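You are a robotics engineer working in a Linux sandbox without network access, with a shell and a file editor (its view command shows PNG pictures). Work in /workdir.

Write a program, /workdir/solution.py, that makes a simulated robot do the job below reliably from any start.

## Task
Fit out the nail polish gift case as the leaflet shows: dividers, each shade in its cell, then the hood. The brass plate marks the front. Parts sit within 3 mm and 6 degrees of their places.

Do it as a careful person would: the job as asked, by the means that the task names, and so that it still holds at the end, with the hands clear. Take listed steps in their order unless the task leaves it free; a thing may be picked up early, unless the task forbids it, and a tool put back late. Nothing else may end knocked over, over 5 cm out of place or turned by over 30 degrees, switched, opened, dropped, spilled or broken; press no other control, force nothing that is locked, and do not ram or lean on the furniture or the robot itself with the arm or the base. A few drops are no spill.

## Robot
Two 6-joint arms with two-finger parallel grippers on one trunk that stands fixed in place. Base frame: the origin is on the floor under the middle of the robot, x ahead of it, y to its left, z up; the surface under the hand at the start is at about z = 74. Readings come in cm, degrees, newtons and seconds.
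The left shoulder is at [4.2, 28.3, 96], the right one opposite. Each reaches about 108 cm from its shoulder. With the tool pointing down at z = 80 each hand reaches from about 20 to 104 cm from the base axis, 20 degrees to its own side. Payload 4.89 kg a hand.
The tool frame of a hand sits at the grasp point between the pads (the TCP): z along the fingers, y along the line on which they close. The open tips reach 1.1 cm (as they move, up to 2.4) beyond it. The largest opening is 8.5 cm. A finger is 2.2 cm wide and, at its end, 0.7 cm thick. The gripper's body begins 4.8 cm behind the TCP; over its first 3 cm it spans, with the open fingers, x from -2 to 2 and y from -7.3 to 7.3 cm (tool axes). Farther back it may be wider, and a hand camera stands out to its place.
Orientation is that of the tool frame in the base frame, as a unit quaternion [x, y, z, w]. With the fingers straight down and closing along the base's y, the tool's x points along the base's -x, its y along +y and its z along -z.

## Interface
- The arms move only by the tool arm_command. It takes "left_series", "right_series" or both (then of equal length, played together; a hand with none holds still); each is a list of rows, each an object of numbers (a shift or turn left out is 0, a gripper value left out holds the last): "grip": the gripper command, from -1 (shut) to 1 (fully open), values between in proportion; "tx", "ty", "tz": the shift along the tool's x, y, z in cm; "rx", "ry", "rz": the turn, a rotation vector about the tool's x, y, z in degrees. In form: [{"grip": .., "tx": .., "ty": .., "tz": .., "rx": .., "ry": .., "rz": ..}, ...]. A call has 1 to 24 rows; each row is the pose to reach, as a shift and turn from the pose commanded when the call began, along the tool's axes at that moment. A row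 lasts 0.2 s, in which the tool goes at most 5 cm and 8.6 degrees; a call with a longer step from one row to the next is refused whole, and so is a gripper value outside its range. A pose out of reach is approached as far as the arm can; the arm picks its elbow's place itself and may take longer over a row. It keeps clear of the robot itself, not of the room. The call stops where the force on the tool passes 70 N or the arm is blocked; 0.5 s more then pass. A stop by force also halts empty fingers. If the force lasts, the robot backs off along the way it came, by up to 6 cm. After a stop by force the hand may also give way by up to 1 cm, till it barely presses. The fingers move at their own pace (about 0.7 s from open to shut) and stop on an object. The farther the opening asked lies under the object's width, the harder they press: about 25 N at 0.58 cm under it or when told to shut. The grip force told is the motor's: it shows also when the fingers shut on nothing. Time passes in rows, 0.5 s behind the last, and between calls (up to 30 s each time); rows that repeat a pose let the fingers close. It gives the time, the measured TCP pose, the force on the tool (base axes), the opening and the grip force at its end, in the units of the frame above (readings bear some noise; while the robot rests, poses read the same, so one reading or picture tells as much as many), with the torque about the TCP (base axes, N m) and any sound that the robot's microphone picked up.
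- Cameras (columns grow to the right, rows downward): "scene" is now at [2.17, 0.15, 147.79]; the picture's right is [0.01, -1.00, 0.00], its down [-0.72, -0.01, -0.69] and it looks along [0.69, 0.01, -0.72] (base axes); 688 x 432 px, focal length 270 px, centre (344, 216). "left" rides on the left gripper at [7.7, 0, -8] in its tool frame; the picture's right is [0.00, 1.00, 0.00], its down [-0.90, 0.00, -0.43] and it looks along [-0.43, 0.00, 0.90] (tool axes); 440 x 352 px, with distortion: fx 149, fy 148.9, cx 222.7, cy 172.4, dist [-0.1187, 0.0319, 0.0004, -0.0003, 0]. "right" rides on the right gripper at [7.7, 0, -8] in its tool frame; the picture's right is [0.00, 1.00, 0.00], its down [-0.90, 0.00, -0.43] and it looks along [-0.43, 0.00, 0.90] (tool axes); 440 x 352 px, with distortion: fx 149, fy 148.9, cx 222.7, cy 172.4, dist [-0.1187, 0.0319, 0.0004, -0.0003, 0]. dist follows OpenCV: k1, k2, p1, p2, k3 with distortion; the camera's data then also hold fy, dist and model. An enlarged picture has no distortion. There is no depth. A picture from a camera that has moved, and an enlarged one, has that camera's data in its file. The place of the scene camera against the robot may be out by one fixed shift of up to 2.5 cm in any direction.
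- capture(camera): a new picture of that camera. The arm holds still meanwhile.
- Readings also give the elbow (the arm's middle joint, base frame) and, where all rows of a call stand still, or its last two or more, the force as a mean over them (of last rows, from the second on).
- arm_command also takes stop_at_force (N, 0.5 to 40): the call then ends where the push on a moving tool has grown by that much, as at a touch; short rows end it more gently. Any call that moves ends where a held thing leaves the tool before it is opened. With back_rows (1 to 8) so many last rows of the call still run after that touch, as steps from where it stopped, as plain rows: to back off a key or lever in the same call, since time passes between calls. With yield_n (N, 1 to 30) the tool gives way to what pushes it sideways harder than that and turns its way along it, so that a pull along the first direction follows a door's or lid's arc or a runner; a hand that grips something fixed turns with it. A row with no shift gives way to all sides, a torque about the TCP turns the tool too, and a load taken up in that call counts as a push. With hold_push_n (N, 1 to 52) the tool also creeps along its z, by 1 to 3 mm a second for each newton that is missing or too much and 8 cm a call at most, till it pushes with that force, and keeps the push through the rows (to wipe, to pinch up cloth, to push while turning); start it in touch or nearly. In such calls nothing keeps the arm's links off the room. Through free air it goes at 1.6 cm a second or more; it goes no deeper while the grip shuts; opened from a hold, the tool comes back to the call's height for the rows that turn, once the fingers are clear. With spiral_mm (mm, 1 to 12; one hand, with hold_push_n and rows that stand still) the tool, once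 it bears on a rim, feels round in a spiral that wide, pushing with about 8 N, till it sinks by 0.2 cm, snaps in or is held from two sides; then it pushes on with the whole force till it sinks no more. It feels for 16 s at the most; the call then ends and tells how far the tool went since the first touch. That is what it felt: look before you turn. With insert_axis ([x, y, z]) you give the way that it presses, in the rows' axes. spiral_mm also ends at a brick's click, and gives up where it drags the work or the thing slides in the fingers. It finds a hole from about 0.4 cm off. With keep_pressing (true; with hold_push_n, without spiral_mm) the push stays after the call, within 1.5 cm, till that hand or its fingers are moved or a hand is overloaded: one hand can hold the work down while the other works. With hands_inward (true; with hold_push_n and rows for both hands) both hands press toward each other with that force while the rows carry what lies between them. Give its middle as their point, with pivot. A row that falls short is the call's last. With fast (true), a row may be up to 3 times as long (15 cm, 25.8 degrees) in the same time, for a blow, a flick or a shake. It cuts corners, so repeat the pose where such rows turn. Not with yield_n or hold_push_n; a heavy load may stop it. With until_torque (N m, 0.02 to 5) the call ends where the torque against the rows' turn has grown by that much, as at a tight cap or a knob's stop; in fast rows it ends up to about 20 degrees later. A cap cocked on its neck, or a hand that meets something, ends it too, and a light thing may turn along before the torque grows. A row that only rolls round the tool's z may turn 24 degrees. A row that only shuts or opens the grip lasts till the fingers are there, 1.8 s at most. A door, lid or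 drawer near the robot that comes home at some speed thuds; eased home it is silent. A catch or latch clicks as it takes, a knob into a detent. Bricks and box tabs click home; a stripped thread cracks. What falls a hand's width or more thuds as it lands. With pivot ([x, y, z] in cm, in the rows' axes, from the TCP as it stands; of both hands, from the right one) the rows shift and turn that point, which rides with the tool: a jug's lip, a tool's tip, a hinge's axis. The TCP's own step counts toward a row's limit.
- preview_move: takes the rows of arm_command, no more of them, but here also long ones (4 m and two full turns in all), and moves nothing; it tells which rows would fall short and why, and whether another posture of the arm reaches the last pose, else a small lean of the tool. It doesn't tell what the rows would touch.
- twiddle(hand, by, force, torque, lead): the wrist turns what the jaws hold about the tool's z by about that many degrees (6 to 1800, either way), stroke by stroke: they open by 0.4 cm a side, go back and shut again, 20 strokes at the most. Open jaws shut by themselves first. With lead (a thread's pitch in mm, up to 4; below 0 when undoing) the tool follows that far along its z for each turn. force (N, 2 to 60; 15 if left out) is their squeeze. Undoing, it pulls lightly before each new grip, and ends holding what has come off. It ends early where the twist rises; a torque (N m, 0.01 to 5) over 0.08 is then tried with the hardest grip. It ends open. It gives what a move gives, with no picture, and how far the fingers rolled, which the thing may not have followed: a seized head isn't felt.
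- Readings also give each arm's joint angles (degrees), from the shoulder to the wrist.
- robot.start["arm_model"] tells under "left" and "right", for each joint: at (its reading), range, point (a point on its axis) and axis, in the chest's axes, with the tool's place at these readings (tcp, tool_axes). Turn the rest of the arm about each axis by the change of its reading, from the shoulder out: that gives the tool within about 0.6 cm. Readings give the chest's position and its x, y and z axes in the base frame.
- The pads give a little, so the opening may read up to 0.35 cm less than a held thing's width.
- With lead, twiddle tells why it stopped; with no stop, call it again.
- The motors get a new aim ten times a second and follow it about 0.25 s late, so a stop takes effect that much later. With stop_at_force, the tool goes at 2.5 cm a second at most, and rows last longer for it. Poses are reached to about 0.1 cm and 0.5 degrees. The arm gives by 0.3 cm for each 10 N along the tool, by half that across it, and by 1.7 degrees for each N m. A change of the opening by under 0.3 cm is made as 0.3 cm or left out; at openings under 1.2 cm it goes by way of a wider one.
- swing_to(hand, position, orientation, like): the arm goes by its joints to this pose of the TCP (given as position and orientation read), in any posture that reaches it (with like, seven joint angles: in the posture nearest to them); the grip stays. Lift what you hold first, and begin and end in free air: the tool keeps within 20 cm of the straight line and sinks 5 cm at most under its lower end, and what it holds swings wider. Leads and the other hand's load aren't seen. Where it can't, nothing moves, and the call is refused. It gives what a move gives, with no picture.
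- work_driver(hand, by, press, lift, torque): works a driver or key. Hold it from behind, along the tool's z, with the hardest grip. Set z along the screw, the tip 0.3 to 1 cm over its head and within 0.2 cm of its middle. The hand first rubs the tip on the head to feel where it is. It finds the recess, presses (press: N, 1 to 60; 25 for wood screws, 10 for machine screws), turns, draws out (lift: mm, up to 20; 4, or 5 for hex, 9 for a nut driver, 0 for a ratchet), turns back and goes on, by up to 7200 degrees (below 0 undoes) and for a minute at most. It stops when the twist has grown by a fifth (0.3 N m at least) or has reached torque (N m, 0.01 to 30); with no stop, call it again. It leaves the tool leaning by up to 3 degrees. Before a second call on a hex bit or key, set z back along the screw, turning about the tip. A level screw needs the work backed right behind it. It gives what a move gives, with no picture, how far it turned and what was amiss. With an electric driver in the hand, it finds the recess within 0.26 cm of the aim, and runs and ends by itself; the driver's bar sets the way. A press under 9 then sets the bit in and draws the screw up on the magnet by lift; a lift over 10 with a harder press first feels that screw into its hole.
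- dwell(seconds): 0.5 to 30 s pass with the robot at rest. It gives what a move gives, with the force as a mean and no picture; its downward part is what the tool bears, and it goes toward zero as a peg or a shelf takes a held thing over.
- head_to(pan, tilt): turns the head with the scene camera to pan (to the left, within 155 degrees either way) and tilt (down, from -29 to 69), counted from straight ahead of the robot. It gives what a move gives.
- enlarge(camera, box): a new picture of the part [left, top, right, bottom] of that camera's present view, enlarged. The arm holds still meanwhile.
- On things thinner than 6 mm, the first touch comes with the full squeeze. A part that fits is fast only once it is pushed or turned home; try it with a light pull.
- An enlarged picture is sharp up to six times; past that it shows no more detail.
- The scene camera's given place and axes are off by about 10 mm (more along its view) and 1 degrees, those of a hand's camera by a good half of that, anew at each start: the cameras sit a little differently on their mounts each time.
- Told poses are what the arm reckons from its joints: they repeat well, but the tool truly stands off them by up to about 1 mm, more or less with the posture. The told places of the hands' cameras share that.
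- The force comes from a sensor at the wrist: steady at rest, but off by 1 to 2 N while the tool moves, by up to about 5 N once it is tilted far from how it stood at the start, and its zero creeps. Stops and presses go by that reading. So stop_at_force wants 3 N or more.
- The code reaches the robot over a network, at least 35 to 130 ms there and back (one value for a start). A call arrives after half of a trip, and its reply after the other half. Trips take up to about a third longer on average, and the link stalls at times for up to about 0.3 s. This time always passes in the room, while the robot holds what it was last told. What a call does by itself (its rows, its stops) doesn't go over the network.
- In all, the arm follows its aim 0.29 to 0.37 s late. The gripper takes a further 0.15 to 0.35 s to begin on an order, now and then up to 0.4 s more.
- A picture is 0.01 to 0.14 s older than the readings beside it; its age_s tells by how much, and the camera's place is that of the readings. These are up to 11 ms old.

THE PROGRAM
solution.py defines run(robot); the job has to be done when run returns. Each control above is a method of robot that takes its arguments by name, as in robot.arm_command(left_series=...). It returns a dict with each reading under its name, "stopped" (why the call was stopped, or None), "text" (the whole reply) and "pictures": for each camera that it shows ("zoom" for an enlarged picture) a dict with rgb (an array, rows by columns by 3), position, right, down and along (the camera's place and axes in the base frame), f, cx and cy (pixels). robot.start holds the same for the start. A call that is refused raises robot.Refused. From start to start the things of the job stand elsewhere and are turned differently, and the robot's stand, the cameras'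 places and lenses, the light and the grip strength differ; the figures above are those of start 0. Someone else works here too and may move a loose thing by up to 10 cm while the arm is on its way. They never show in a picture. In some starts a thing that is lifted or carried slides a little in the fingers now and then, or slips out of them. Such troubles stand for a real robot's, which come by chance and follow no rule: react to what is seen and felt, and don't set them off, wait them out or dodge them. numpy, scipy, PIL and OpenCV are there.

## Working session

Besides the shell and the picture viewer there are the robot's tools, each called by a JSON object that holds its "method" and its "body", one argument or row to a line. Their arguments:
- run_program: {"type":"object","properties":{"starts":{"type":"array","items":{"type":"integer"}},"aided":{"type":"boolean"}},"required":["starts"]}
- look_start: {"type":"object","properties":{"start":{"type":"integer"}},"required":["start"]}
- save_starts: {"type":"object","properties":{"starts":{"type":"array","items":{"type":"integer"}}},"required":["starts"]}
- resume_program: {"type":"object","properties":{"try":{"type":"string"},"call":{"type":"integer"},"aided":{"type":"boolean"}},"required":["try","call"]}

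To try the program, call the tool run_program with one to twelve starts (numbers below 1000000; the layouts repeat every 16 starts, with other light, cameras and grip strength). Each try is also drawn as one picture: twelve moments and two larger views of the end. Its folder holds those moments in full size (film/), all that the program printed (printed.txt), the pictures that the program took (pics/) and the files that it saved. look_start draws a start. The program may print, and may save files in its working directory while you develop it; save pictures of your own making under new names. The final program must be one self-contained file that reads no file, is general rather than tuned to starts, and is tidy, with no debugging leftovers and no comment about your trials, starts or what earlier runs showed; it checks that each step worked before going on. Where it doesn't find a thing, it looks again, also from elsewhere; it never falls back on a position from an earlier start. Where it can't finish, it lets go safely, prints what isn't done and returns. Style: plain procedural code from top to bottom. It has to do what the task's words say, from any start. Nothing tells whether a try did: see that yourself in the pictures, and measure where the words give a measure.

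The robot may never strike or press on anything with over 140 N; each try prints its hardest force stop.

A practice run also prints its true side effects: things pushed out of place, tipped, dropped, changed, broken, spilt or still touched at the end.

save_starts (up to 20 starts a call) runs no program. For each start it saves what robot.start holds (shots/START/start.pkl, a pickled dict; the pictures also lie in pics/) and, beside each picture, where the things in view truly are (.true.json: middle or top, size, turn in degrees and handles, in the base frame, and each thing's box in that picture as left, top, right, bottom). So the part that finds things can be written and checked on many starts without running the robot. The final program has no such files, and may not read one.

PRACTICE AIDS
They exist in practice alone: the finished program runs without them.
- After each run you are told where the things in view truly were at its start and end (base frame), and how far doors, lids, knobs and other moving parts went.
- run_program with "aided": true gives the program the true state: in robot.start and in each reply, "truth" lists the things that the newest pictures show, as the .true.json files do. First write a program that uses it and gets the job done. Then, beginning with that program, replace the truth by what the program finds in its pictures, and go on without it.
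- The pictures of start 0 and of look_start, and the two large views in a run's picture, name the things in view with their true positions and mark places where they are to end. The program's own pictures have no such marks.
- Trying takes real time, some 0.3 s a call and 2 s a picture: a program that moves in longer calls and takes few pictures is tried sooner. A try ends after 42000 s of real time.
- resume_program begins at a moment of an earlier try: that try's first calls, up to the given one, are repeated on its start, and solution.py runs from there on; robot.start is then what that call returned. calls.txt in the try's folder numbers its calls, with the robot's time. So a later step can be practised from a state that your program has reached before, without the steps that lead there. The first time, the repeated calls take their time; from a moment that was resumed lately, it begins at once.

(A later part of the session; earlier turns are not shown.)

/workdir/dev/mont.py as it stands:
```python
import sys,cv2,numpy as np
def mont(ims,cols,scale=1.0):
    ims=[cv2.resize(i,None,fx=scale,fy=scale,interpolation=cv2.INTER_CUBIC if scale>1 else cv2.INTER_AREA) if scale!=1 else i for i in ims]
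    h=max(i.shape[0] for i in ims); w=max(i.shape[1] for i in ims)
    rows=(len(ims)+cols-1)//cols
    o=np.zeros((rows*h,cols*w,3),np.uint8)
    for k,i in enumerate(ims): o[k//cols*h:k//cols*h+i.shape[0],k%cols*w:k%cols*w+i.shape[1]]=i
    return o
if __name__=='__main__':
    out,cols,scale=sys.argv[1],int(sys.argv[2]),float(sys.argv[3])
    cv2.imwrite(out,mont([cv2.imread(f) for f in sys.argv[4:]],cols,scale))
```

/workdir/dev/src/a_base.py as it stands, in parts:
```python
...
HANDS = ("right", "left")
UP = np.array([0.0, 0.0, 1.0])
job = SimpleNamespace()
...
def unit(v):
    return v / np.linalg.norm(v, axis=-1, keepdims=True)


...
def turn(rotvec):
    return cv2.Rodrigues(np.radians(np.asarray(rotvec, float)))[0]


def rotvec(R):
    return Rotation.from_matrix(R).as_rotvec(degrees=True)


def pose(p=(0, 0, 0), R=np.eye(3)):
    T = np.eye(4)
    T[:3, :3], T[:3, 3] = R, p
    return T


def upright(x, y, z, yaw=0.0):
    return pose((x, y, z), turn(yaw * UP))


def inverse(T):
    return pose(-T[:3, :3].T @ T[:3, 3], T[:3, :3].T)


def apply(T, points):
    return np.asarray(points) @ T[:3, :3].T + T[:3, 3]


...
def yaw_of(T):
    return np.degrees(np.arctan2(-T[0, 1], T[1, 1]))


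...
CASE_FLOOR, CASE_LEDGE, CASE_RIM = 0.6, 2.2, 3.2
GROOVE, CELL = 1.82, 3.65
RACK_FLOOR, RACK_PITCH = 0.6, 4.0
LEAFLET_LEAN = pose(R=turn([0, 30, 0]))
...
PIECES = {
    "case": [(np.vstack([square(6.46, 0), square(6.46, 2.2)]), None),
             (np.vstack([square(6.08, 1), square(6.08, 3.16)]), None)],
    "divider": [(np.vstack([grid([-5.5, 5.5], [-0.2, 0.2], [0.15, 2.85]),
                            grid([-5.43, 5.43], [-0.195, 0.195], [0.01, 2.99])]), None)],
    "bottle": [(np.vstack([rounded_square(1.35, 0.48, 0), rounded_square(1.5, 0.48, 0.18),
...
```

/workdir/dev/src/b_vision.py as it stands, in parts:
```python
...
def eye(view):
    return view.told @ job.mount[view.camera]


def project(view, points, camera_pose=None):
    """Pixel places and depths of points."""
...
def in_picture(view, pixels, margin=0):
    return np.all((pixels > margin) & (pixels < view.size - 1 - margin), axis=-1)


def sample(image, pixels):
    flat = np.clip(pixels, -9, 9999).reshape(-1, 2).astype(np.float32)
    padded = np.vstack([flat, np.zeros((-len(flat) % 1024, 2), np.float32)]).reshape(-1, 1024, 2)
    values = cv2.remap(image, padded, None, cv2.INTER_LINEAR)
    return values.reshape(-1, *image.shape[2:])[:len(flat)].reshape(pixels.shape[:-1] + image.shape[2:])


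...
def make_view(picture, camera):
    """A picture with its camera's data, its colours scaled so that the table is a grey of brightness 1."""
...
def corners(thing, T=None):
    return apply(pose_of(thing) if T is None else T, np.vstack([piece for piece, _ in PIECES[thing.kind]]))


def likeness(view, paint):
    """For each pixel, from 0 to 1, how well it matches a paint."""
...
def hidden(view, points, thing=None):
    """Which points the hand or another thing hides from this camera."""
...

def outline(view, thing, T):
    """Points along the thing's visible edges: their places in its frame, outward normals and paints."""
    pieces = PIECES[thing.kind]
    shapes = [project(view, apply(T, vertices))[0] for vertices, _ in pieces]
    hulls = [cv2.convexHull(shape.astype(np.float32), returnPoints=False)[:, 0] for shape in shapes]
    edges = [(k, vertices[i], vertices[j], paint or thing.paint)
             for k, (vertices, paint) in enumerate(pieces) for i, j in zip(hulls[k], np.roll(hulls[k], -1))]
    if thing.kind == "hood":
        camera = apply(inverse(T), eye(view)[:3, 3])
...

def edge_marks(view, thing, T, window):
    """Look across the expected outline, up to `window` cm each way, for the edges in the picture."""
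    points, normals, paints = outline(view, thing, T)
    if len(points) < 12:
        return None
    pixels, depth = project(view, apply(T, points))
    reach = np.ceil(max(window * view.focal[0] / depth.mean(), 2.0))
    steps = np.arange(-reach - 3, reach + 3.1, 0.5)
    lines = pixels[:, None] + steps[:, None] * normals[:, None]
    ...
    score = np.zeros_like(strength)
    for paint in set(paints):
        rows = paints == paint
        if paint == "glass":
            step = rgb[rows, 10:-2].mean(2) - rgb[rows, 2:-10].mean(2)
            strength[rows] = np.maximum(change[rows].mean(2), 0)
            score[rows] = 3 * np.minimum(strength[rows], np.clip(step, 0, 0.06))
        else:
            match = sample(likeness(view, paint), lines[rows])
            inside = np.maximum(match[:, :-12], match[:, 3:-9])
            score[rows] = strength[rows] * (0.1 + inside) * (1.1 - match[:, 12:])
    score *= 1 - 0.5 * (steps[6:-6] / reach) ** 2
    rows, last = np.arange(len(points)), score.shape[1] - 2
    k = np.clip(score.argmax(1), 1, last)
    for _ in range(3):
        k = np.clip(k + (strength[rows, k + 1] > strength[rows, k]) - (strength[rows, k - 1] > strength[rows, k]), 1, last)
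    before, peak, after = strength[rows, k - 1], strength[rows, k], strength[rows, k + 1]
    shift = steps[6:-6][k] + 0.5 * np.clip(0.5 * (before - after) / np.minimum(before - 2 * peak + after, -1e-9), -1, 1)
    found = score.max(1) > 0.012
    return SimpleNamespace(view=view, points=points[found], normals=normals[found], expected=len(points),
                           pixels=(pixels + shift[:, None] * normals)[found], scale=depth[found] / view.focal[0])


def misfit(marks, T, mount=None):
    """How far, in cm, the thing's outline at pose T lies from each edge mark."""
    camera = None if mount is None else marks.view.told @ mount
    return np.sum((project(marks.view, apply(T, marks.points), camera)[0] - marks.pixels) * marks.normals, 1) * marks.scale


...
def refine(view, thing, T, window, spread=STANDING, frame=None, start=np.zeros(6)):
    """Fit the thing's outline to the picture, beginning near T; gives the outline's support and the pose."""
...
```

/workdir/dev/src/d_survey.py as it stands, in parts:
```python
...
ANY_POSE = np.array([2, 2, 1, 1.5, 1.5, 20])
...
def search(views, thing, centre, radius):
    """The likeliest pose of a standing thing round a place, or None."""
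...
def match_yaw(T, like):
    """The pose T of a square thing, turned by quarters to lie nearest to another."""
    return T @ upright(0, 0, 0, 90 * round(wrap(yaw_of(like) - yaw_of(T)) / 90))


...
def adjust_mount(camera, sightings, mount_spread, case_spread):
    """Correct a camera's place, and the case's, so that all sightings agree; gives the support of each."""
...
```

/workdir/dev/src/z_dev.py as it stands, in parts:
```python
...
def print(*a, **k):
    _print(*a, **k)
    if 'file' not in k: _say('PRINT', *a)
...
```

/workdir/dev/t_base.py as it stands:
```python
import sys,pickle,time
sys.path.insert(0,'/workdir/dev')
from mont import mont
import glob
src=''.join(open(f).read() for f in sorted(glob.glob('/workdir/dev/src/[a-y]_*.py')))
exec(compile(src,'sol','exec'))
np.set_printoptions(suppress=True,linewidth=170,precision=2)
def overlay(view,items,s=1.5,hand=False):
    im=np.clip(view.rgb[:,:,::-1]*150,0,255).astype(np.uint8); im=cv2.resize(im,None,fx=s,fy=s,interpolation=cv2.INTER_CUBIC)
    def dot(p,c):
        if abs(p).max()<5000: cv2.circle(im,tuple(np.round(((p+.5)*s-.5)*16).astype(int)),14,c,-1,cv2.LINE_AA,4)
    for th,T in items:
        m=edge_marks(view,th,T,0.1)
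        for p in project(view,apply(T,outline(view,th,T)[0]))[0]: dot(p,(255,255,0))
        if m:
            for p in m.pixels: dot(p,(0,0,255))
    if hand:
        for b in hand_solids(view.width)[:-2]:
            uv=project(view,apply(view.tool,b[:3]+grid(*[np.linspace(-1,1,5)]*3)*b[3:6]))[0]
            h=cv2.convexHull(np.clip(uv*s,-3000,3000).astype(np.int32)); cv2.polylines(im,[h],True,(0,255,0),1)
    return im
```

```bash
cd /workdir/runs/008_start0 && grep -v "refine" dev.txt | cut -c1-210 | head -110
```

```text
[10 t14]      scan case v10 0.89 [63.1  2.6 74. ] yaw 88.00 tilt 0.00
[10 t14]   sight right case True [63.42  2.66 73.84] yaw 87.53 tilt 1.16
[13 t21]      scan case v13 0.72 [63.02  1.76 74.  ] yaw 88.00 tilt 0.00
[13 t21]   sight right case True [63.73  1.28 73.62] yaw 87.38 tilt 0.76
[15 t24]   sight right case True [63.99  1.36 73.99] yaw 87.63 tilt 0.87
[17 t28]   sight right case True [63.95  2.2  73.55] yaw 87.29 tilt 0.97
[19 t31]   sight right case True [63.87  2.49 74.03] yaw 87.66 tilt 0.94
[21 t34]      scan case v21 0.79 [62.47  1.09 74.  ] yaw 88.00 tilt 0.00
[21 t34]   sight right case True [63.89  2.18 74.15] yaw 87.65 tilt 0.02
[23 t37]      scan case v23 0.71 [62.49  2.28 74.  ] yaw 88.00 tilt 0.00
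[23 t37]   sight right case True [62.87  1.65 73.55] yaw 87.40 tilt 0.72
[25 t41]   sight right case True [62.86  1.39 73.97] yaw 87.62 tilt 0.67
[25 t41] MOUNT right [-0.49  0.07 -0.29] [ 0.65 -0.3   0.21] [1.   0.61 0.97 0.84 0.96 1.   0.98] case [63.45  1.85 74.  ] yaw 87.21 tilt 0.06
[30 t48] MOUNT scene [ 0.38  1.63 -0.24] [0.5  1.01 0.27] [1.] case [63.45  1.85 74.  ] yaw 87.21 tilt 0.00
[31 t48] SURVEY case [63.5  1.8]; back pink divider [ 70.6 -17.2]; front pink divider [ 74.6 -17.2]; left cream divider [ 82.6 -16.8]; right cream divider [ 78.6 -17.2]; yellow polish [ 55.7 -15.3]; orange poli
[31 t48] FRONT [63.45  1.85 74.  ] yaw 87.21 tilt 0.00
[33 t57]   sight left case True [63.09  1.86 74.81] yaw 87.02 tilt 0.66
[36 t63]      scan case v36 0.75 [64.19  2.46 74.  ] yaw 88.00 tilt 0.00
[36 t63]   sight left case True [64.15  2.04 74.61] yaw 86.95 tilt 0.11
[38 t66]      scan case v38 0.84 [62.75  1.64 74.  ] yaw 88.00 tilt 0.00
[38 t66]   sight left case True [63.29  1.92 74.81] yaw 87.35 tilt 0.50
[40 t69]   sight left case True [63.47  2.5  74.66] yaw 86.89 tilt 0.33
[42 t73]      scan case v42 0.89 [62.07  2.1  74.  ] yaw 88.00 tilt 0.00
[42 t73]   sight left case True [62.87  1.7  74.6 ] yaw 86.86 tilt 0.40
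[44 t76]      scan case v44 0.78 [63.47  1.3  74.  ] yaw -0.00 tilt 0.00
[44 t76]   sight left case True [63.69  1.81 74.88] yaw 87.91 tilt 2.00
[46 t80]   sight left case True [63.51  1.23 74.53] yaw 86.92 tilt 0.21
[48 t83]   sight left case True [63.46  2.1  74.85] yaw 87.24 tilt 0.75
[48 t83] MOUNT left [-0.05  0.06  0.83] [ 0.09  0.43 -0.06] [0.7  0.68 0.74 1.   0.58 0.55 1.  ] case [63.5   1.85 74.1 ] yaw 87.18 tilt 0.09
[48 t83] BEGIN back pink divider
[48 t83]   plan back pink divider left [ 70.6  -17.2   78.19] yaw 90.00 tilt 0.00
[51 t88]   sight left back pink divider True [ 70.65 -17.01  74.61] yaw 89.90 tilt 0.00
[51 t88]   plan back pink divider left [ 70.65 -17.01  78.2 ] yaw 89.90 tilt 0.00
[53 t90]   sight left back pink divider True [ 70.64 -16.99  74.61] yaw 89.85 tilt 0.00
[55 t93]   feel left -0.07 [0.8, -0.2, 0.5] [0.0, 0.1, 0.01] [ 70.64 -16.96  78.13] yaw 89.68 tilt 0.26
[57 t95]    TRUE held pink divider in tool [ 0.05  0.13 -1.43] est [ 0.03 -0.    2.02] yaw -90.0 tilt 0
[57 t95]    TRUE held pink divider in tool [ 0.06 -3.87  2.08] est [ 0.03 -0.    2.02] yaw -90.0 tilt 0
[57 t96]   closed 0.41 20.8 [0.3, 0.4, -0.3]
[58 t96]    TRUE moved pink divider [61.7  2.  85.5] -93.0 0
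[58 t96]    TRUE held pink divider in tool [ 0.06 -3.88  5.53] est [ 0.03 -0.    2.02] yaw -90.0 tilt 0
[59 t99]    TRUE held pink divider in tool [0.02 0.03 2.  ] est [ 0.03 -0.    2.02] yaw -93.0 tilt 0
[59 t99]   sight left case True [63.53  1.89 74.1 ] yaw 87.28 tilt 0.08
[59 t99]   grip True foot in tool [ 0.01 -0.06  3.51] w 0.41
[60 t99]    TRUE held pink divider in tool [0.16 0.1  8.3 ] est [ 0.   -0.06  2.01] yaw -93.0 tilt 0
[61 t101]    TRUE held pink divider in tool [0.03 0.07 2.36] est [ 0.   -0.06  2.01] yaw -93.0 tilt 0
[61 t101]   sight left case True [63.52  1.93 74.11] yaw 87.32 tilt 0.08
[61 t101]   grip True foot in tool [ 0.09 -0.05  3.51] w 0.41
[62 t101]    TRUE held pink divider in tool [-0.17  0.08  2.36] est [ 0.08 -0.05  2.01] yaw -92.0 tilt 0
[63 t102]    TRUE held pink divider in tool [0.01 0.1  2.44] est [ 0.08 -0.05  2.01] yaw -93.0 tilt 0
[64 t104]    TRUE held pink divider in tool [0.03 0.08 2.42] est [ 0.08 -0.05  2.01] yaw -92.0 tilt 0
[65 t105]    TRUE held pink divider in tool [-0.02  0.18  2.4 ] est [ 0.08 -0.05  2.01] yaw -93.0 tilt 1
[66 t106]    TRUE held pink divider in tool [ 0.   -0.03  2.32] est [ 0.08 -0.05  2.01] yaw -93.0 tilt 0
[67 t108]    TRUE held pink divider in tool [0.01 0.09 2.47] est [ 0.08 -0.05  2.01] yaw -92.0 tilt 0
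[68 t109]    TRUE held pink divider in tool [0.03 0.05 2.36] est [ 0.08 -0.05  2.01] yaw -93.0 tilt 0
[68 t110]   settled [ 0.02 -0.    0.02] -0.09
[69 t110]    STOP arm_command stopped in row 16 (left hand): the force on the tool changed by as much as was asked; the commanded pose now lies on the row's line, as far along as the tool got [[0.2, -0.4, 0.5]]
[69 t110]    TRUE held pink divider in tool [0.14 0.05 5.54] est [ 0.08 -0.05  2.01] yaw -93.0 tilt 0
[69 t114]   feel left 0.62 [0.2, -0.4, 0.5] [0.04, 0.03, -0.01] [61.71  2.05 78.46] yaw 87.00 tilt 0.47
[70 t114]    TRUE held pink divider in tool [-0.03  0.22 -0.84] est [ 0.08 -0.05  2.01] yaw -93.0 tilt 1
[71 t116]    TRUE held pink divider in tool [0.03 0.03 2.33] est [ 0.08 -0.05  2.01] yaw -93.0 tilt 1
[71 t116]   sight left case True [63.43  2.03 74.11] yaw 87.16 tilt 0.08
[71 t116]   grip True foot in tool [ 0.07 -0.04  3.51] w 0.41
[72 t116]    TRUE held pink divider in tool [ 0.03 -0.07  2.33] est [ 0.07 -0.04  2.01] yaw -93.0 tilt 1
[73 t117]    TRUE held pink divider in tool [-0.04  0.15  2.33] est [ 0.07 -0.04  2.01] yaw -93.0 tilt 1
[74 t118]    TRUE held pink divider in tool [0.01 0.05 2.35] est [ 0.07 -0.04  2.01] yaw -93.0 tilt 1
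[75 t120]    TRUE held pink divider in tool [0.   0.05 2.44] est [ 0.07 -0.04  2.01] yaw -93.0 tilt 1
[75 t121]   settled [-0.01  0.01  0.  ] 0.05
[76 t121]    STOP arm_command stopped in row 16 (left hand): the force on the tool changed by as much as was asked; the commanded pose now lies on the row's line, as far along as the tool got [[0.5, 0.4, 0.2]]
[76 t121]    TRUE held pink divider in tool [ 0.09 -0.04  5.43] est [ 0.07 -0.04  2.01] yaw -93.0 tilt 1
[76 t125]   feel left 0.7 [0.5, 0.4, 0.2] [-0.07, 0.06, 0.0] [61.68  2.1  78.53] yaw 87.00 tilt 0.26
[77 t125]    TRUE held pink divider in tool [-0.09  0.19 -0.77] est [ 0.07 -0.04  2.01] yaw -93.0 tilt 1
[78 t126]    TRUE held pink divider in tool [0.01 0.05 2.38] est [ 0.07 -0.04  2.01] yaw -93.0 tilt 1
[78 t126]   sight left case True [63.46  2.13 74.1 ] yaw 87.10 tilt 0.09
[78 t126]   grip True foot in tool [ 0.07 -0.04  3.52] w 0.41
[79 t126]    TRUE held pink divider in tool [-0.19  0.06  2.48] est [ 0.07 -0.04  2.02] yaw -93.0 tilt 1
[80 t128]    TRUE held pink divider in tool [ 0.18 -0.03  2.31] est [ 0.07 -0.04  2.02] yaw -93.0 tilt 1
[81 t129]    TRUE held pink divider in tool [-0.08  0.13  2.42] est [ 0.07 -0.04  2.02] yaw -93.0 tilt 1
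[82 t130]    TRUE held pink divider in tool [0.   0.08 2.29] est [ 0.07 -0.04  2.02] yaw -93.0 tilt 1
[83 t131]    TRUE held pink divider in tool [0.18 0.1  2.49] est [ 0.07 -0.04  2.02] yaw -93.0 tilt 1
[84 t133]    TRUE held pink divider in tool [-0.09  0.11  2.3 ] est [ 0.07 -0.04  2.02] yaw -93.0 tilt 1
[84 t134]   settled [ 0.03 -0.   -0.01] 0.09
[85 t134]    STOP arm_command stopped in row 16 (left hand): the force on the tool changed by as much as was asked; the commanded pose now lies on the row's line, as far along as the tool got [[-0.4, -0.3, 1.3]
[85 t134]    TRUE held pink divider in tool [0.04 0.1  5.51] est [ 0.07 -0.04  2.02] yaw -93.0 tilt 0
[85 t138]   feel left 0.59 [-0.4, -0.3, 1.3] [-0.03, 0.0, -0.01] [61.59  2.26 78.4 ] yaw 87.00 tilt 0.11
[86 t138]    TRUE held pink divider in tool [-0.04  0.09  2.3 ] est [ 0.07 -0.04  2.02] yaw -93.0 tilt 0
[87 t141] PART back pink divider True
[87 t141] BEGIN front pink divider
[87 t141]   plan front pink divider left [ 74.6  -17.2   78.19] yaw 90.00 tilt 0.00
[90 t145]   sight left front pink divider True [ 74.63 -17.    74.61] yaw 89.85 tilt 0.00
[90 t145]   plan front pink divider left [ 74.63 -17.    78.19] yaw 89.85 tilt 0.00
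[92 t146]   sight left front pink divider True [ 74.65 -16.99  74.61] yaw 89.88 tilt 0.00
[94 t150]   feel left 0.01 [-0.3, -0.2, 0.6] [0.0, -0.03, 0.02] [ 74.66 -16.99  78.21] yaw 89.92 tilt 0.16
[96 t151]    TRUE held cream divider in tool [ 0.01 -3.84  2.12] est [-0.01 -0.    2.1 ] yaw -90.0 tilt 0
[96 t151]    TRUE held pink divider in tool [ 0.02  0.06 -1.38] est [-0.01 -0.    2.1 ] yaw -90.0 tilt 0
[96 t152]   closed 0.41 20.9 [0.0, 0.3, -0.3]
[97 t152]    TRUE held cream divider in tool [-0.02 -3.76  5.64] est [-0.01 -0.    2.1 ] yaw -90.0 tilt 0
[97 t152]    TRUE moved pink divider [65.3  2.1 85.5] -93.0 0
[98 t155]    TRUE held pink divider in tool [0.   0.01 2.05] est [-0.01 -0.    2.1 ] yaw -93.0 tilt 0
[98 t155]   sight left case True [63.46  2.18 74.09] yaw 87.04 tilt 0.11
[98 t155]   grip True foot in tool [-0.01 -0.03  3.59] w 0.41
[99 t155]    TRUE held pink divider in tool [0.01 0.21 7.95] est [-0.01 -0.03  2.09] yaw -93.0 tilt 0
[100 t157]    TRUE held pink divider in tool [-0.01  3.69  5.56] est [-0.01 -0.03  2.09] yaw -93.0 tilt 0
[100 t157]    TRUE held pink divider in tool [0.01 0.09 2.05] est [-0.01 -0.03  2.09] yaw -93.0 tilt 0
[100 t157]   sight left case True [63.49  2.27 74.11] yaw 87.06 tilt 0.13
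[100 t157]   grip True foot in tool [ 0.02 -0.05  3.58] w 0.41
[101 t157]    TRUE held pink divider in tool [-0.01  3.69  5.56] est [ 0.02 -0.05  2.08] yaw -93.0 tilt 0
[101 t157]    TRUE held pink divider in tool [-0.1  -0.1   2.05] est [ 0.02 -0.05  2.08] yaw -93.0 tilt 0
[102 t159]    TRUE held pink divider in tool [0.05 3.85 5.61] est [ 0.02 -0.05  2.08] yaw -93.0 tilt 0
[102 t159]    TRUE held pink divider in tool [-0.05  0.13  2.14] est [ 0.02 -0.05  2.08] yaw -93.0 tilt 0
[103 t160]    TRUE held pink divider in tool [0.09 3.82 5.59] est [ 0.02 -0.05  2.08] yaw -93.0 tilt 0
```

```bash
cd /workdir/runs/008_start0 && grep -v "refine\|TRUE" dev.txt | cut -c1-170 | sed -n '66,112p'; grep -n "TRUE held cream" dev.txt | sed -n '8,20p'; ls o_*held* | head -20; tail -3 calls.txt | cut -c1-200
```

```text
[104 t162]   settled [-0.01 -0.01  0.01] 0.07
[105 t162]    STOP arm_command stopped in row 16 (left hand): the force on the tool changed by as much as was asked; the commanded pose now lies on the row's line, as far
[105 t167]   feel left 0.29 [0.0, 0.0, 1.5] [-0.06, 0.01, 0.01] [65.3   2.16 78.19] yaw 86.92 tilt 0.57
[107 t170] PART front pink divider True
[107 t170] BEGIN left cream divider
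[107 t170]   plan left cream divider right [ 82.6  -16.8   78.19] yaw -90.00 tilt 0.00
[111 t181]   sight right left cream divider True [ 82.53 -16.99  74.61] yaw 89.84 tilt 0.01
[111 t181]   plan left cream divider right [ 82.53 -16.99  78.19] yaw -90.16 tilt 0.01
[113 t182]   sight right left cream divider True [ 82.51 -16.93  74.61] yaw 89.86 tilt 0.02
[115 t186]   feel left -0.0 [-0.1, -0.9, -0.2] [0.12, -0.02, 0.0] [ 82.55 -16.95  78.19] yaw -90.16 tilt 0.11
[117 t188]   closed 0.41 21.5 [0.3, -0.7, -0.3]
[119 t192]   sight right case True [63.36  2.17 74.05] yaw 86.98 tilt 0.14
[119 t192]   grip True foot in tool [ 0.09 -0.04  3.59] w 0.41
[121 t194]   sight right case True [63.49  2.17 74.06] yaw 87.06 tilt 0.16
[121 t194]   grip True foot in tool [ 0.08 -0.04  3.59] w 0.41
[122 t196]   settled [-0.01 -0.01 -0.04] 0.04
[123 t196]    STOP arm_command stopped in row 6 (right hand): the force on the tool changed by as much as was asked; the commanded pose now lies on the row's line, as far
[123 t197]   feel left 3.24 [0.2, -0.8, -0.4] [0.11, 0.02, -0.01] [63.5   0.42 81.05] yaw -2.86 tilt 0.36
[125 t198]   sight right case True [63.35  2.18 74.04] yaw 87.09 tilt 0.17
[125 t198]   grip True foot in tool [ 0.05 -0.04  3.59] w 0.41
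[131 t206]   settled [ 0.03 -0.01  0.03] 0.01
[132 t206]    STOP arm_command stopped in row 16 (right hand): the force on the tool changed by as much as was asked; the commanded pose now lies on the row's line, as fa
[132 t210]   feel left 0.75 [-0.4, -0.8, -0.5] [0.12, -0.04, 0.01] [63.37  0.39 78.62] yaw -2.86 tilt 0.26
[134 t211]   sight right case True [63.56  2.13 74.07] yaw 86.93 tilt 0.18
[134 t211]   grip True foot in tool [ 0.1  -0.02  3.59] w 0.41
[139 t218]   settled [-0.   -0.01 -0.01] 0.1
[140 t218]    STOP arm_command stopped in row 6 (right hand): the force on the tool changed by as much as was asked; the commanded pose now lies on the row's line, as far
[140 t220]   feel left 3.06 [0.0, -0.4, 0.0] [0.07, -0.01, 0.01] [63.56  0.37 80.92] yaw -2.98 tilt 0.41
[142 t221]   sight right case True [63.54  2.1  74.05] yaw 86.95 tilt 0.20
[142 t221]   grip True foot in tool [ 0.01 -0.07  3.6 ] w 0.41
[143 t222]   settled [0.01 0.01 0.1 ] 0.05
[144 t222]    STOP arm_command stopped in row 6 (right hand): the force on the tool changed by as much as was asked; the commanded pose now lies on the row's line, as far
[144 t224]   feel left 2.75 [-0.3, -1.0, 0.4] [0.15, -0.08, 0.02] [63.45  0.32 80.7 ] yaw -2.98 tilt 0.46
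[146 t226]   sight right case True [63.57  2.12 74.04] yaw 86.97 tilt 0.21
[146 t226]   grip True foot in tool [ 0.02 -0.04  3.6 ] w 0.41
[149 t230]   settled [ 0.03  0.01 -0.01] 0.03
[150 t230]    STOP arm_command stopped in row 7 (right hand): the force on the tool changed by as much as was asked; the commanded pose now lies on the row's line, as far
[150 t232]   feel left 2.78 [-0.3, -0.7, -0.5] [0.11, -0.04, 0.0] [63.43  0.33 80.62] yaw -3.09 tilt 0.34
[152 t233]   sight right case True [63.57  2.11 74.06] yaw 87.00 tilt 0.22
[152 t233]   grip True foot in tool [-0.02 -0.02  3.6 ] w 0.41
[153 t234]   settled [-0.02  0.02  0.01] -0.02
[154 t234]    STOP arm_command stopped in row 9 (right hand): the force on the tool changed by as much as was asked; the commanded pose now lies on the row's line, as far
[154 t237]   feel left 2.41 [-0.4, 0.0, -0.7] [-0.01, -0.06, 0.0] [63.4   0.36 80.28] yaw -3.09 tilt 0.62
[154 t237] PRINT left cream divider: it does not go into its seat
[156 t238]   sight right case True [63.49  2.12 74.07] yaw 87.06 tilt 0.21
[156 t238]   grip True foot in tool [-0.07 -0.04  3.61] w 0.41
[158 t240]   sight right case True [63.64  2.11 74.04] yaw 87.09 tilt 0.21
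185:[121 t194]    TRUE held cream divider in tool [-0.07 -0.01  2.4 ] est [ 0.09 -0.04  2.09] yaw -3.0 tilt 0
192:[122 t194]    TRUE held cream divider in tool [-0.17 -0.01  2.4 ] est [ 0.08 -0.04  2.09] yaw -3.0 tilt 0
197:[123 t196]    TRUE held cream divider in tool [-0.12  0.01  3.01] est [ 0.08 -0.04  2.09] yaw -3.0 tilt 3
201:[124 t197]    TRUE held cream divider in tool [-0.1  -0.03  1.85] est [ 0.08 -0.04  2.09] yaw -3.0 tilt 3
204:[125 t198]    TRUE held cream divider in tool [-0.11  0.01  2.46] est [ 0.08 -0.04  2.09] yaw -3.0 tilt 3
211:[126 t198]    TRUE held cream divider in tool [ 0.19 -0.11  2.56] est [ 0.05 -0.04  2.09] yaw -3.0 tilt 3
214:[127 t200]    TRUE held cream divider in tool [-0.02  0.06  2.36] est [ 0.05 -0.04  2.09] yaw -3.0 tilt 3
217:[128 t201]    TRUE held cream divider in tool [-0.11  0.05  2.33] est [ 0.05 -0.04  2.09] yaw -3.0 tilt 3
220:[129 t202]    TRUE held cream divider in tool [ 0.07 -0.04  2.51] est [ 0.05 -0.04  2.09] yaw -3.0 tilt 3
223:[130 t204]    TRUE held cream divider in tool [-0.13 -0.01  2.4 ] est [ 0.05 -0.04  2.09] yaw -3.0 tilt 3
226:[131 t205]    TRUE held cream divider in tool [ 0.02 -0.04  2.31] est [ 0.05 -0.04  2.09] yaw -3.0 tilt 3
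231:[132 t206]    TRUE held cream divider in tool [-0.12  0.01  5.37] est [ 0.05 -0.04  2.09] yaw -3.0 tilt 0
235:[133 t210]    TRUE held cream divider in tool [ 0.06 -0.1  -0.68] est [ 0.05 -0.04  2.09] yaw -3.0 tilt 0
o_0059_divider_held.jpg
o_0061_divider_held.jpg
o_0071_divider_held.jpg
o_0078_divider_held.jpg
o_0098_divider_held.jpg
o_0100_divider_held.jpg
o_0119_divider_held.jpg
o_0121_divider_held.jpg
o_0125_divider_held.jpg
o_0134_divider_held.jpg
o_0142_divider_held.jpg
o_0146_divider_held.jpg
o_0152_divider_held.jpg
o_0156_divider_held.jpg
o_0158_divider_held.jpg
o_0163_divider_held.jpg
o_0167_divider_held.jpg
o_0180_divider_held.jpg
o_0185_divider_held.jpg
o_0191_divider_held.jpg
262 373.9 s arm_command
263 378.8 s arm_command
264 379.7 s arm_command
```

```bash
cd /workdir/runs/008_start0 && python3 ../../dev/mont.py ../../dev/a.png 3 1.35 o_0059_divider_held.jpg o_0061_divider_held.jpg o_0121_divider_held.jpg o_0061_case.jpg o_0121_case.jpg o_0046_case.jpg; python3 - <<'E'
import pickle
p,c=pickle.load(open('view_0121.pkl','rb')); print({k:v for k,v in p.items() if k!='rgb'},p['rgb'].shape)
E
```

```text
{'position': array([55.72,  0.81, 89.55]), 'right': array([0.0505, 0.9987, 0.0038]), 'down': array([ 0.8992, -0.0472,  0.435 ]), 'along': array([ 0.4347, -0.0185, -0.9004]), 'f': 313.3, 'cx': 160.8, 'cy': 171.7, 'age_s': 0.043} (351, 440, 3)
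```

View /workdir/dev/a.png

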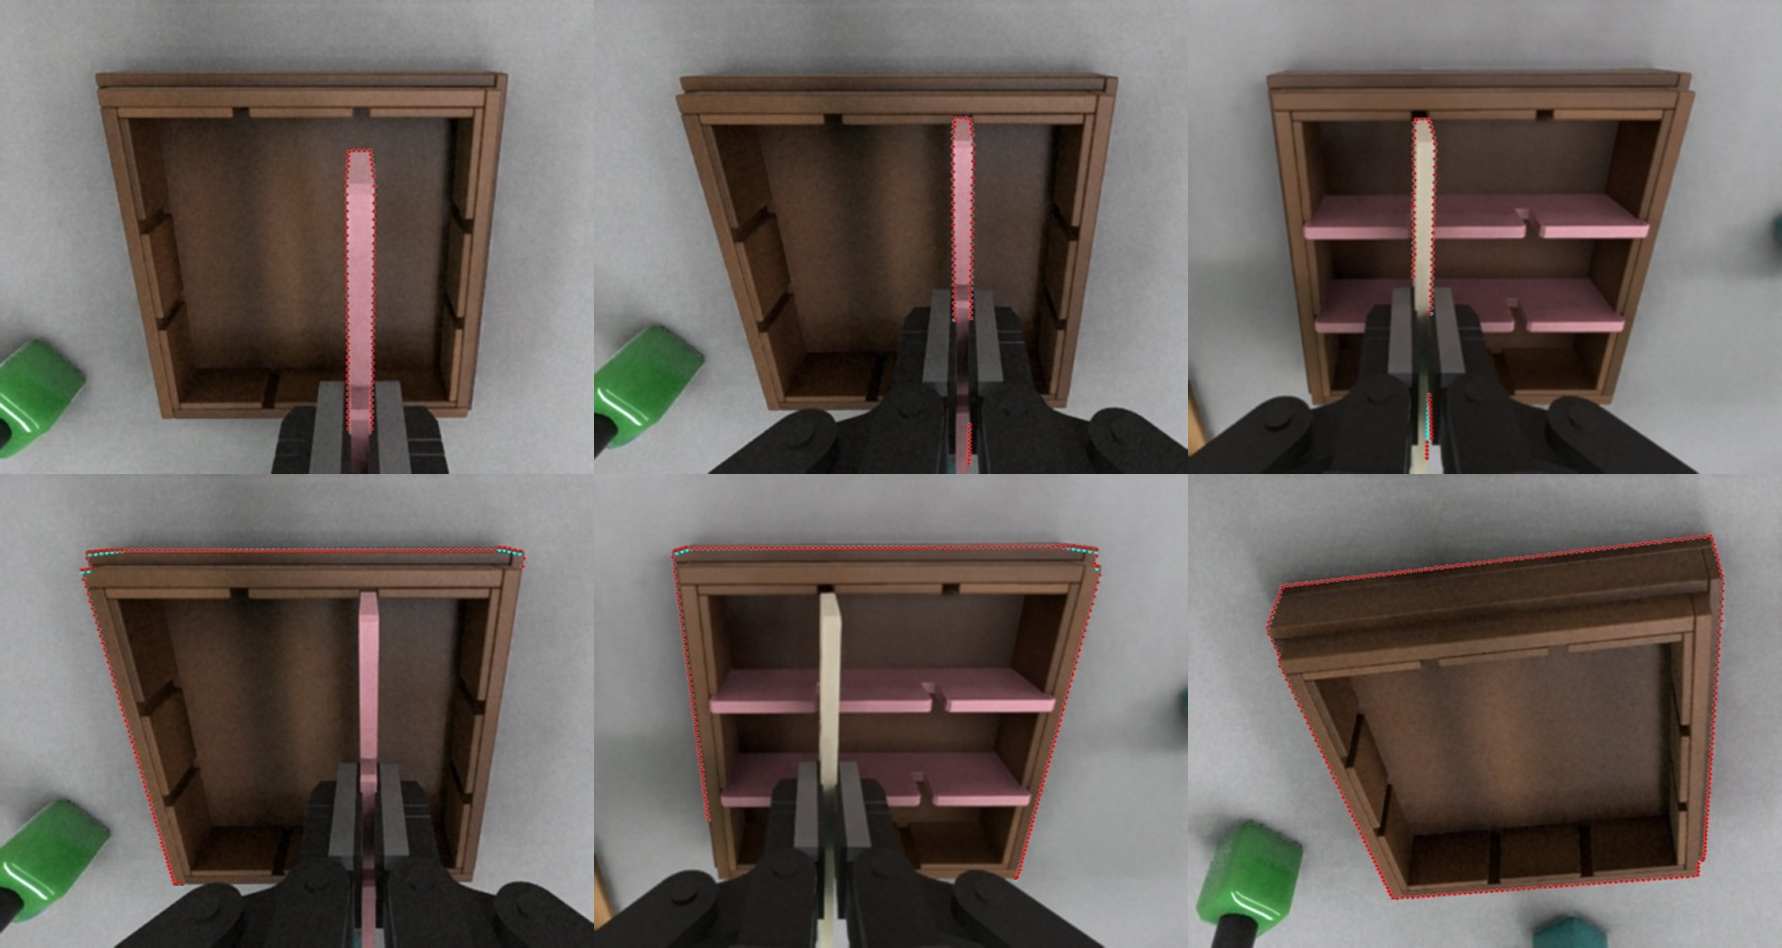

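```bash
cd /workdir/dev && cat >> t_base.py <<'E'
def load(run,n):
    d=f'/workdir/runs/{run}/'
    vars(job).update(pickle.load(open(d+f'state_{n:04d}_v.pkl','rb'))); job.skins={}
    return make_view(*pickle.load(open(d+f'view_{n:04d}.pkl','rb')))
def raw(run,n):
    return pickle.load(open(f'/workdir/runs/{run}/view_{n:04d}.pkl','rb'))[0]['rgb'][:,:,::-1].copy()
E
python3 - <<'E'
from t_base import *
ims=[]
for n in (59,61,121,125):
    v=load('008_start0',n); im=raw('008_start0',n); p=project(v,corners(job.case))[0]; x,y=p.min(0).astype(int)
    ims.append(np.clip(im[y-10:y+55,x-8:x+170]*1.5,0,255).astype(np.uint8))
cv2.imwrite('a.png',mont(ims,2,4.5))
E
```

```text
(no output)
```

View /workdir/dev/a.png

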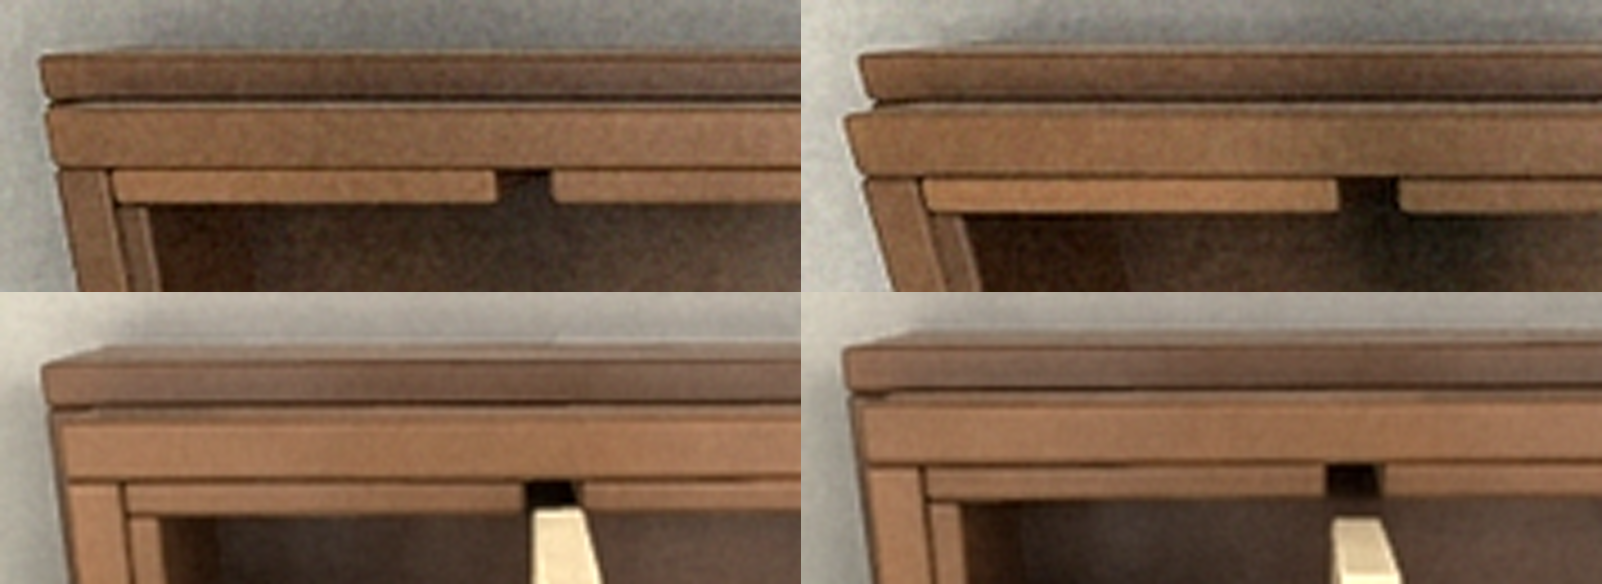

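```bash
cd /workdir/dev
python3 - <<'E'
p='src/b_vision.py'; s=open(p).read()
old=s[s.index('def outline'):s.index('def edge_marks')]
new='''def extra_edges(kind, camera):
    """Edges within a thing's outline: their ends, a step toward the side that shows the paint, and the paint."""
    edges = []
    for quarter in range(4):
        side = upright(0, 0, 0, 90 * quarter)
        outward = side[:3, 0]
        if kind == "case" and np.linalg.norm(camera) < 50:
            for y in (-CELL, 0, CELL):
                edges.append((*apply(side, [[LINER, y - 1.3, LINER_TOP], [LINER, y + 1.3, LINER_TOP]]), 0.2 * outward, "brink"))
        if kind == "hood" and camera @ outward < 4.5:
            edges.append((*apply(side, [[6.16, -6, 6.3], [6.16, 6, 6.3]]), -0.2 * UP, "glass"))
            edges.append((*apply(side, [[6.16, -6, 0], [6.16, 6, 0]]), 0.2 * UP, "glass"))
    return edges


def mirrors(camera, a, b):
    """Whether an edge bounds a wall of the case that is seen at so flat an angle that it mirrors the table."""
    walls = [axis for axis in (0, 1) if a[axis] == b[axis] and min(a[2], b[2]) < 2]
    return any(0 < unit(camera - (a + b) / 2)[axis] * np.sign(a[axis]) < 0.3 for axis in walls)


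def outline(view, thing, T):
    """Points along the thing's visible edges: their places in its frame, outward normals and paints."""
    pieces, camera = PIECES[thing.kind], apply(inverse(T), eye(view)[:3, 3])
    shapes = [project(view, apply(T, vertices))[0].astype(np.float32) for vertices, _ in pieces]
    hulls = [cv2.convexHull(shape, returnPoints=False)[:, 0] for shape in shapes]
    edges = [(v[i], v[j], 0.1 * (v.mean(0) - (v[i] + v[j]) / 2), paint or thing.paint, k)
             for k, (v, paint) in enumerate(pieces) for i, j in zip(hulls[k], np.roll(hulls[k], -1))
             if not (thing.kind == "case" and mirrors(camera, v[i], v[j]))]
    edges += [(*edge, -1) for edge in extra_edges(thing.kind, camera)]
    first, last, inward, paints, piece = map(np.array, zip(*edges))
    along = project(view, apply(T, last))[0] - project(view, apply(T, first))[0]
    length = np.minimum(np.linalg.norm(along, axis=1), 1500) + 1e-6
    marks = np.arange(1.5, length.sum(), 3.0 if thing.kind == "divider" else 4.0)
    which = np.searchsorted(np.cumsum(length), marks)
    points = last[which] + ((np.cumsum(length)[which] - marks) / length[which])[:, None] * (first - last)[which]
    pixels = project(view, apply(T, points))[0]
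    normals = unit(along[which] @ [[0, -1], [1, 0]])
    normals *= np.sign(np.sum(normals * (pixels - project(view, apply(T, points + inward[which]))[0]), axis=1))[:, None]
    keep = in_picture(view, pixels, 5)
    for k, (_, paint) in enumerate(pieces):
        if paint != "glass":
            covered = [cv2.pointPolygonTest(shapes[k][hulls[k]], tuple(pixel), True) > -0.5 for pixel in pixels]
            keep &= ~np.array(covered, bool) | (piece[which] == k) | (paints[which] == "brink")
    if keep.any():
        keep[keep] = ~hidden(view, apply(T, points[keep]), thing)
    return points[keep], normals[keep], paints[which][keep]


'''
s=s.replace(old,new)
s=s.replace('''            match = sample(likeness(view, paint), lines[rows])
            inside = np.maximum(match[:, :-12], match[:, 3:-9])
            score[rows] = strength[rows] * (0.1 + inside) * (1.1 - match[:, 12:])
''','''            match = sample(likeness(view, "wood" if paint == "brink" else paint), lines[rows])
            inside, outside = np.maximum(match[:, :-12], match[:, 3:-9]), match[:, 12:]
            if paint == "brink":
                outside = outside * np.clip(4 * rgb[rows, 12:].sum(2) / (rgb[rows, :-12].sum(2) + 0.01) - 2.8, 0, 1)
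            score[rows] = strength[rows] * (0.1 + inside) * (1.1 - outside)
''')
s=s.replace("expected=len(points),","expected=len(points), paints=paints[found],")
open(p,'w').write(s)
p='src/a_base.py'; s=open(p).read()
s=s.replace("GROOVE, CELL = 1.82, 3.65\n","GROOVE, CELL, LINER, LINER_TOP = 1.82, 3.65, 5.28, 3.15\n"); open(p,'w').write(s)
E
cat > m_case2.py <<'E'
from t_base import *
from scipy.optimize import least_squares
run=sys.argv[1]; 
import re
txt=open(f'/workdir/runs/{run}/dev.txt').read()
sets={h:[int(n) for n in re.findall(r'\[(\d+) t\d+\]   sight '+h+' case True',txt[:txt.index('BEGIN')])] for h in HANDS}
last=max(sets['left'])+3
M={}
for h in HANDS:
    vs=[]
    for n in sets[h][1:]:
        v=load(run,n); T=job.case.T
        T0=search([v],job.case,T[:3,3],2.4); q,T=refine(v,job.case,match_yaw(T0,T),1.0,ANY_POSE); vs.append((v,T))
    job.mount[h]=np.eye(4); job.table=74
    sh=adjust_mount(h,vs,[.6]*6,[3,3,.3,.1,.1,10]); print(h,job.mount[h][:3,3],rotvec(job.mount[h][:3,:3]),np.array(sh),job.case.T[:3,3],yaw_of(job.case.T))
    M[h]=([edge_marks(v,job.case,job.case.T,.1) for v,_ in vs],job.case.T,job.mount[h])
def err(x):
    r=[]
    for i,h in enumerate(HANDS):
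        ms,T,m0=M[h]; y=x[6+12*i:18+12*i]
        for m in ms:
            P=m.points.copy(); br=m.paints=='brink'; half=np.abs(P[:,:2]).max(1); lip=(~br)&(half<6.2); pl=(~br)&~lip
            for sel,a,b in ((br,0,1),(lip,2,3),(pl,4,5)):
                P[sel,:2]*=1+x[a]/half[sel,None]; P[sel,2]+=x[b]*(P[sel,2]>1.5)
            mm=SimpleNamespace(**vars(m)); mm.points=P
            r.append(misfit(mm,T@pose(y[:3],turn(y[3:6])),m0@pose(y[6:9],turn(y[9:]))))
    return np.concatenate(r)
s=least_squares(err,np.zeros(30),loss='cauchy',f_scale=.015); np.set_printoptions(precision=3); print('dims',s.x[:6],'med',np.median(abs(err(0*s.x))),np.median(abs(s.fun)))
for i,h in enumerate(HANDS): print(M[h][1][:3,3]+M[h][1][:3,:3]@s.x[6+12*i:9+12*i],s.x[9+12*i:18+12*i])
E
python3 m_case2.py 008_start0
```

```text
right [-0.45  0.1  -0.25] [ 0.73 -0.39  0.17] [1.   0.67 0.79 0.99 0.94 0.93 0.86] [63.46  1.86 74.  ] 87.20120517601815
left [-0.02  0.07  0.86] [0.14 0.35 0.04] [0.77 0.9  0.57 0.99 0.47 0.57 0.87] [63.5   1.86 74.09] 87.08912539248713
dims [ 0.017 -0.01  -0.013 -0.016 -0.006  0.008] med 0.01572217008756934 0.012376544909412342
[63.457  1.866 74.013] [-0.024  0.092  0.069 -0.019  0.016  0.015  0.023  0.046 -0.041]
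[63.494  1.857 74.106] [-0.021  0.033  0.048 -0.032 -0.003 -0.    -0.024  0.079 -0.035]
```

```bash
cd /workdir/dev && python3 - <<'E'
from t_base import *
run='008_start0'
job.mount={}
ims=[]
mounts={'right':pose([-0.45,0.1,-0.25],turn([0.73,-0.39,0.17])),'left':pose([-0.02,0.07,0.86],turn([0.14,0.35,0.04]))}
for n in (36,40,44,46,15,17,59,61,119,121):
    v=load(run,n); job.mount.update(mounts); T0=match_yaw(upright(63.4,1.9 if n<62 else 2.15,74.05,87.1),job.case.T)
    for sp in (ANY_POSE,np.array([2,2,.06,.1,.1,20])):
        q,T=refine(v,job.case,T0,.5,sp); m=edge_marks(v,job.case,T,.1); e=misfit(m,T)
        print(n,round(q,2),T[:3,3],round(yaw_of(T),2),rotvec(T[:3,:3]@turn(-yaw_of(T)*UP))[:2],np.median(abs(e)).round(3),end=' | ')
    print()
    im=overlay(v,[],1.3)
    for p,nn,ee,sc in zip(m.pixels,m.normals,e,m.scale):
        cv2.line(im,tuple(np.round(p*1.3).astype(int)),tuple(np.round((p+nn*ee*300)*1.3).astype(int)),(0,0,255),1)
    ims.append(im)
cv2.imwrite('a.png',mont([ims[i] for i in (0,1,2,3,4,9)],3))
E
```

```text
36 0.96 [63.51  1.89 74.09] 87.23 [-0.4  -0.05] 0.013 | 36 0.89 [63.5   1.89 74.08] 87.1 [-0.04 -0.01] 0.014 | 
40 0.89 [63.51  1.83 74.12] 87.11 [-0.33 -0.24] 0.006 | 40 0.85 [63.51  1.85 74.13] 87.05 [-0.1  -0.04] 0.008 | 
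44 0.89 [63.57  1.85 74.2 ] 87.29 [-0.42 -0.31] 0.009 | 44 0.75 [63.52  1.79 74.13] 86.97 [-0.04 -0.  ] 0.012 | 
46 0.98 [63.48  1.9  74.  ] 87.15 [-0.11  0.  ] 0.006 | 46 0.98 [63.48  1.9  74.  ] 87.15 [-0.04 -0.  ] 0.006 | 
15 0.9 [63.43  1.84 73.96] 87.2 [-0.19 -0.09] 0.005 | 15 0.88 [63.43  1.87 73.98] 87.17 [-0.05 -0.02] 0.007 | 
17 0.78 [63.64  1.71 74.16] 87.75 [-0.84  0.77] 0.014 | 17 0.9 [63.45  1.83 73.98] 87.2 [-0.03 -0.03] 0.014 | 
59 0.96 [63.52  1.84 74.1 ] 87.12 [-0.19 -0.27] 0.01 | 59 0.87 [63.52  1.85 74.09] 87.15 [-0.02 -0.01] 0.01 | 
61 0.99 [63.5   1.82 74.1 ] 87.12 [-0.26 -0.56] 0.012 | 61 0.98 [63.48  1.83 74.13] 87.23 [-0.02  0.01] 0.008 | 
119 0.91 [63.39  2.18 74.01] 87.04 [ 0.13 -0.24] 0.009 | 119 0.97 [63.37  2.18 74.02] 87.03 [ 0.01 -0.03] 0.012 | 
121 0.83 [63.36  2.19 74.02] 87.04 [ 0.42 -0.18] 0.006 | 121 0.84 [63.34  2.19 74.03] 87.05 [ 0.01 -0.02] 0.009 | 
```

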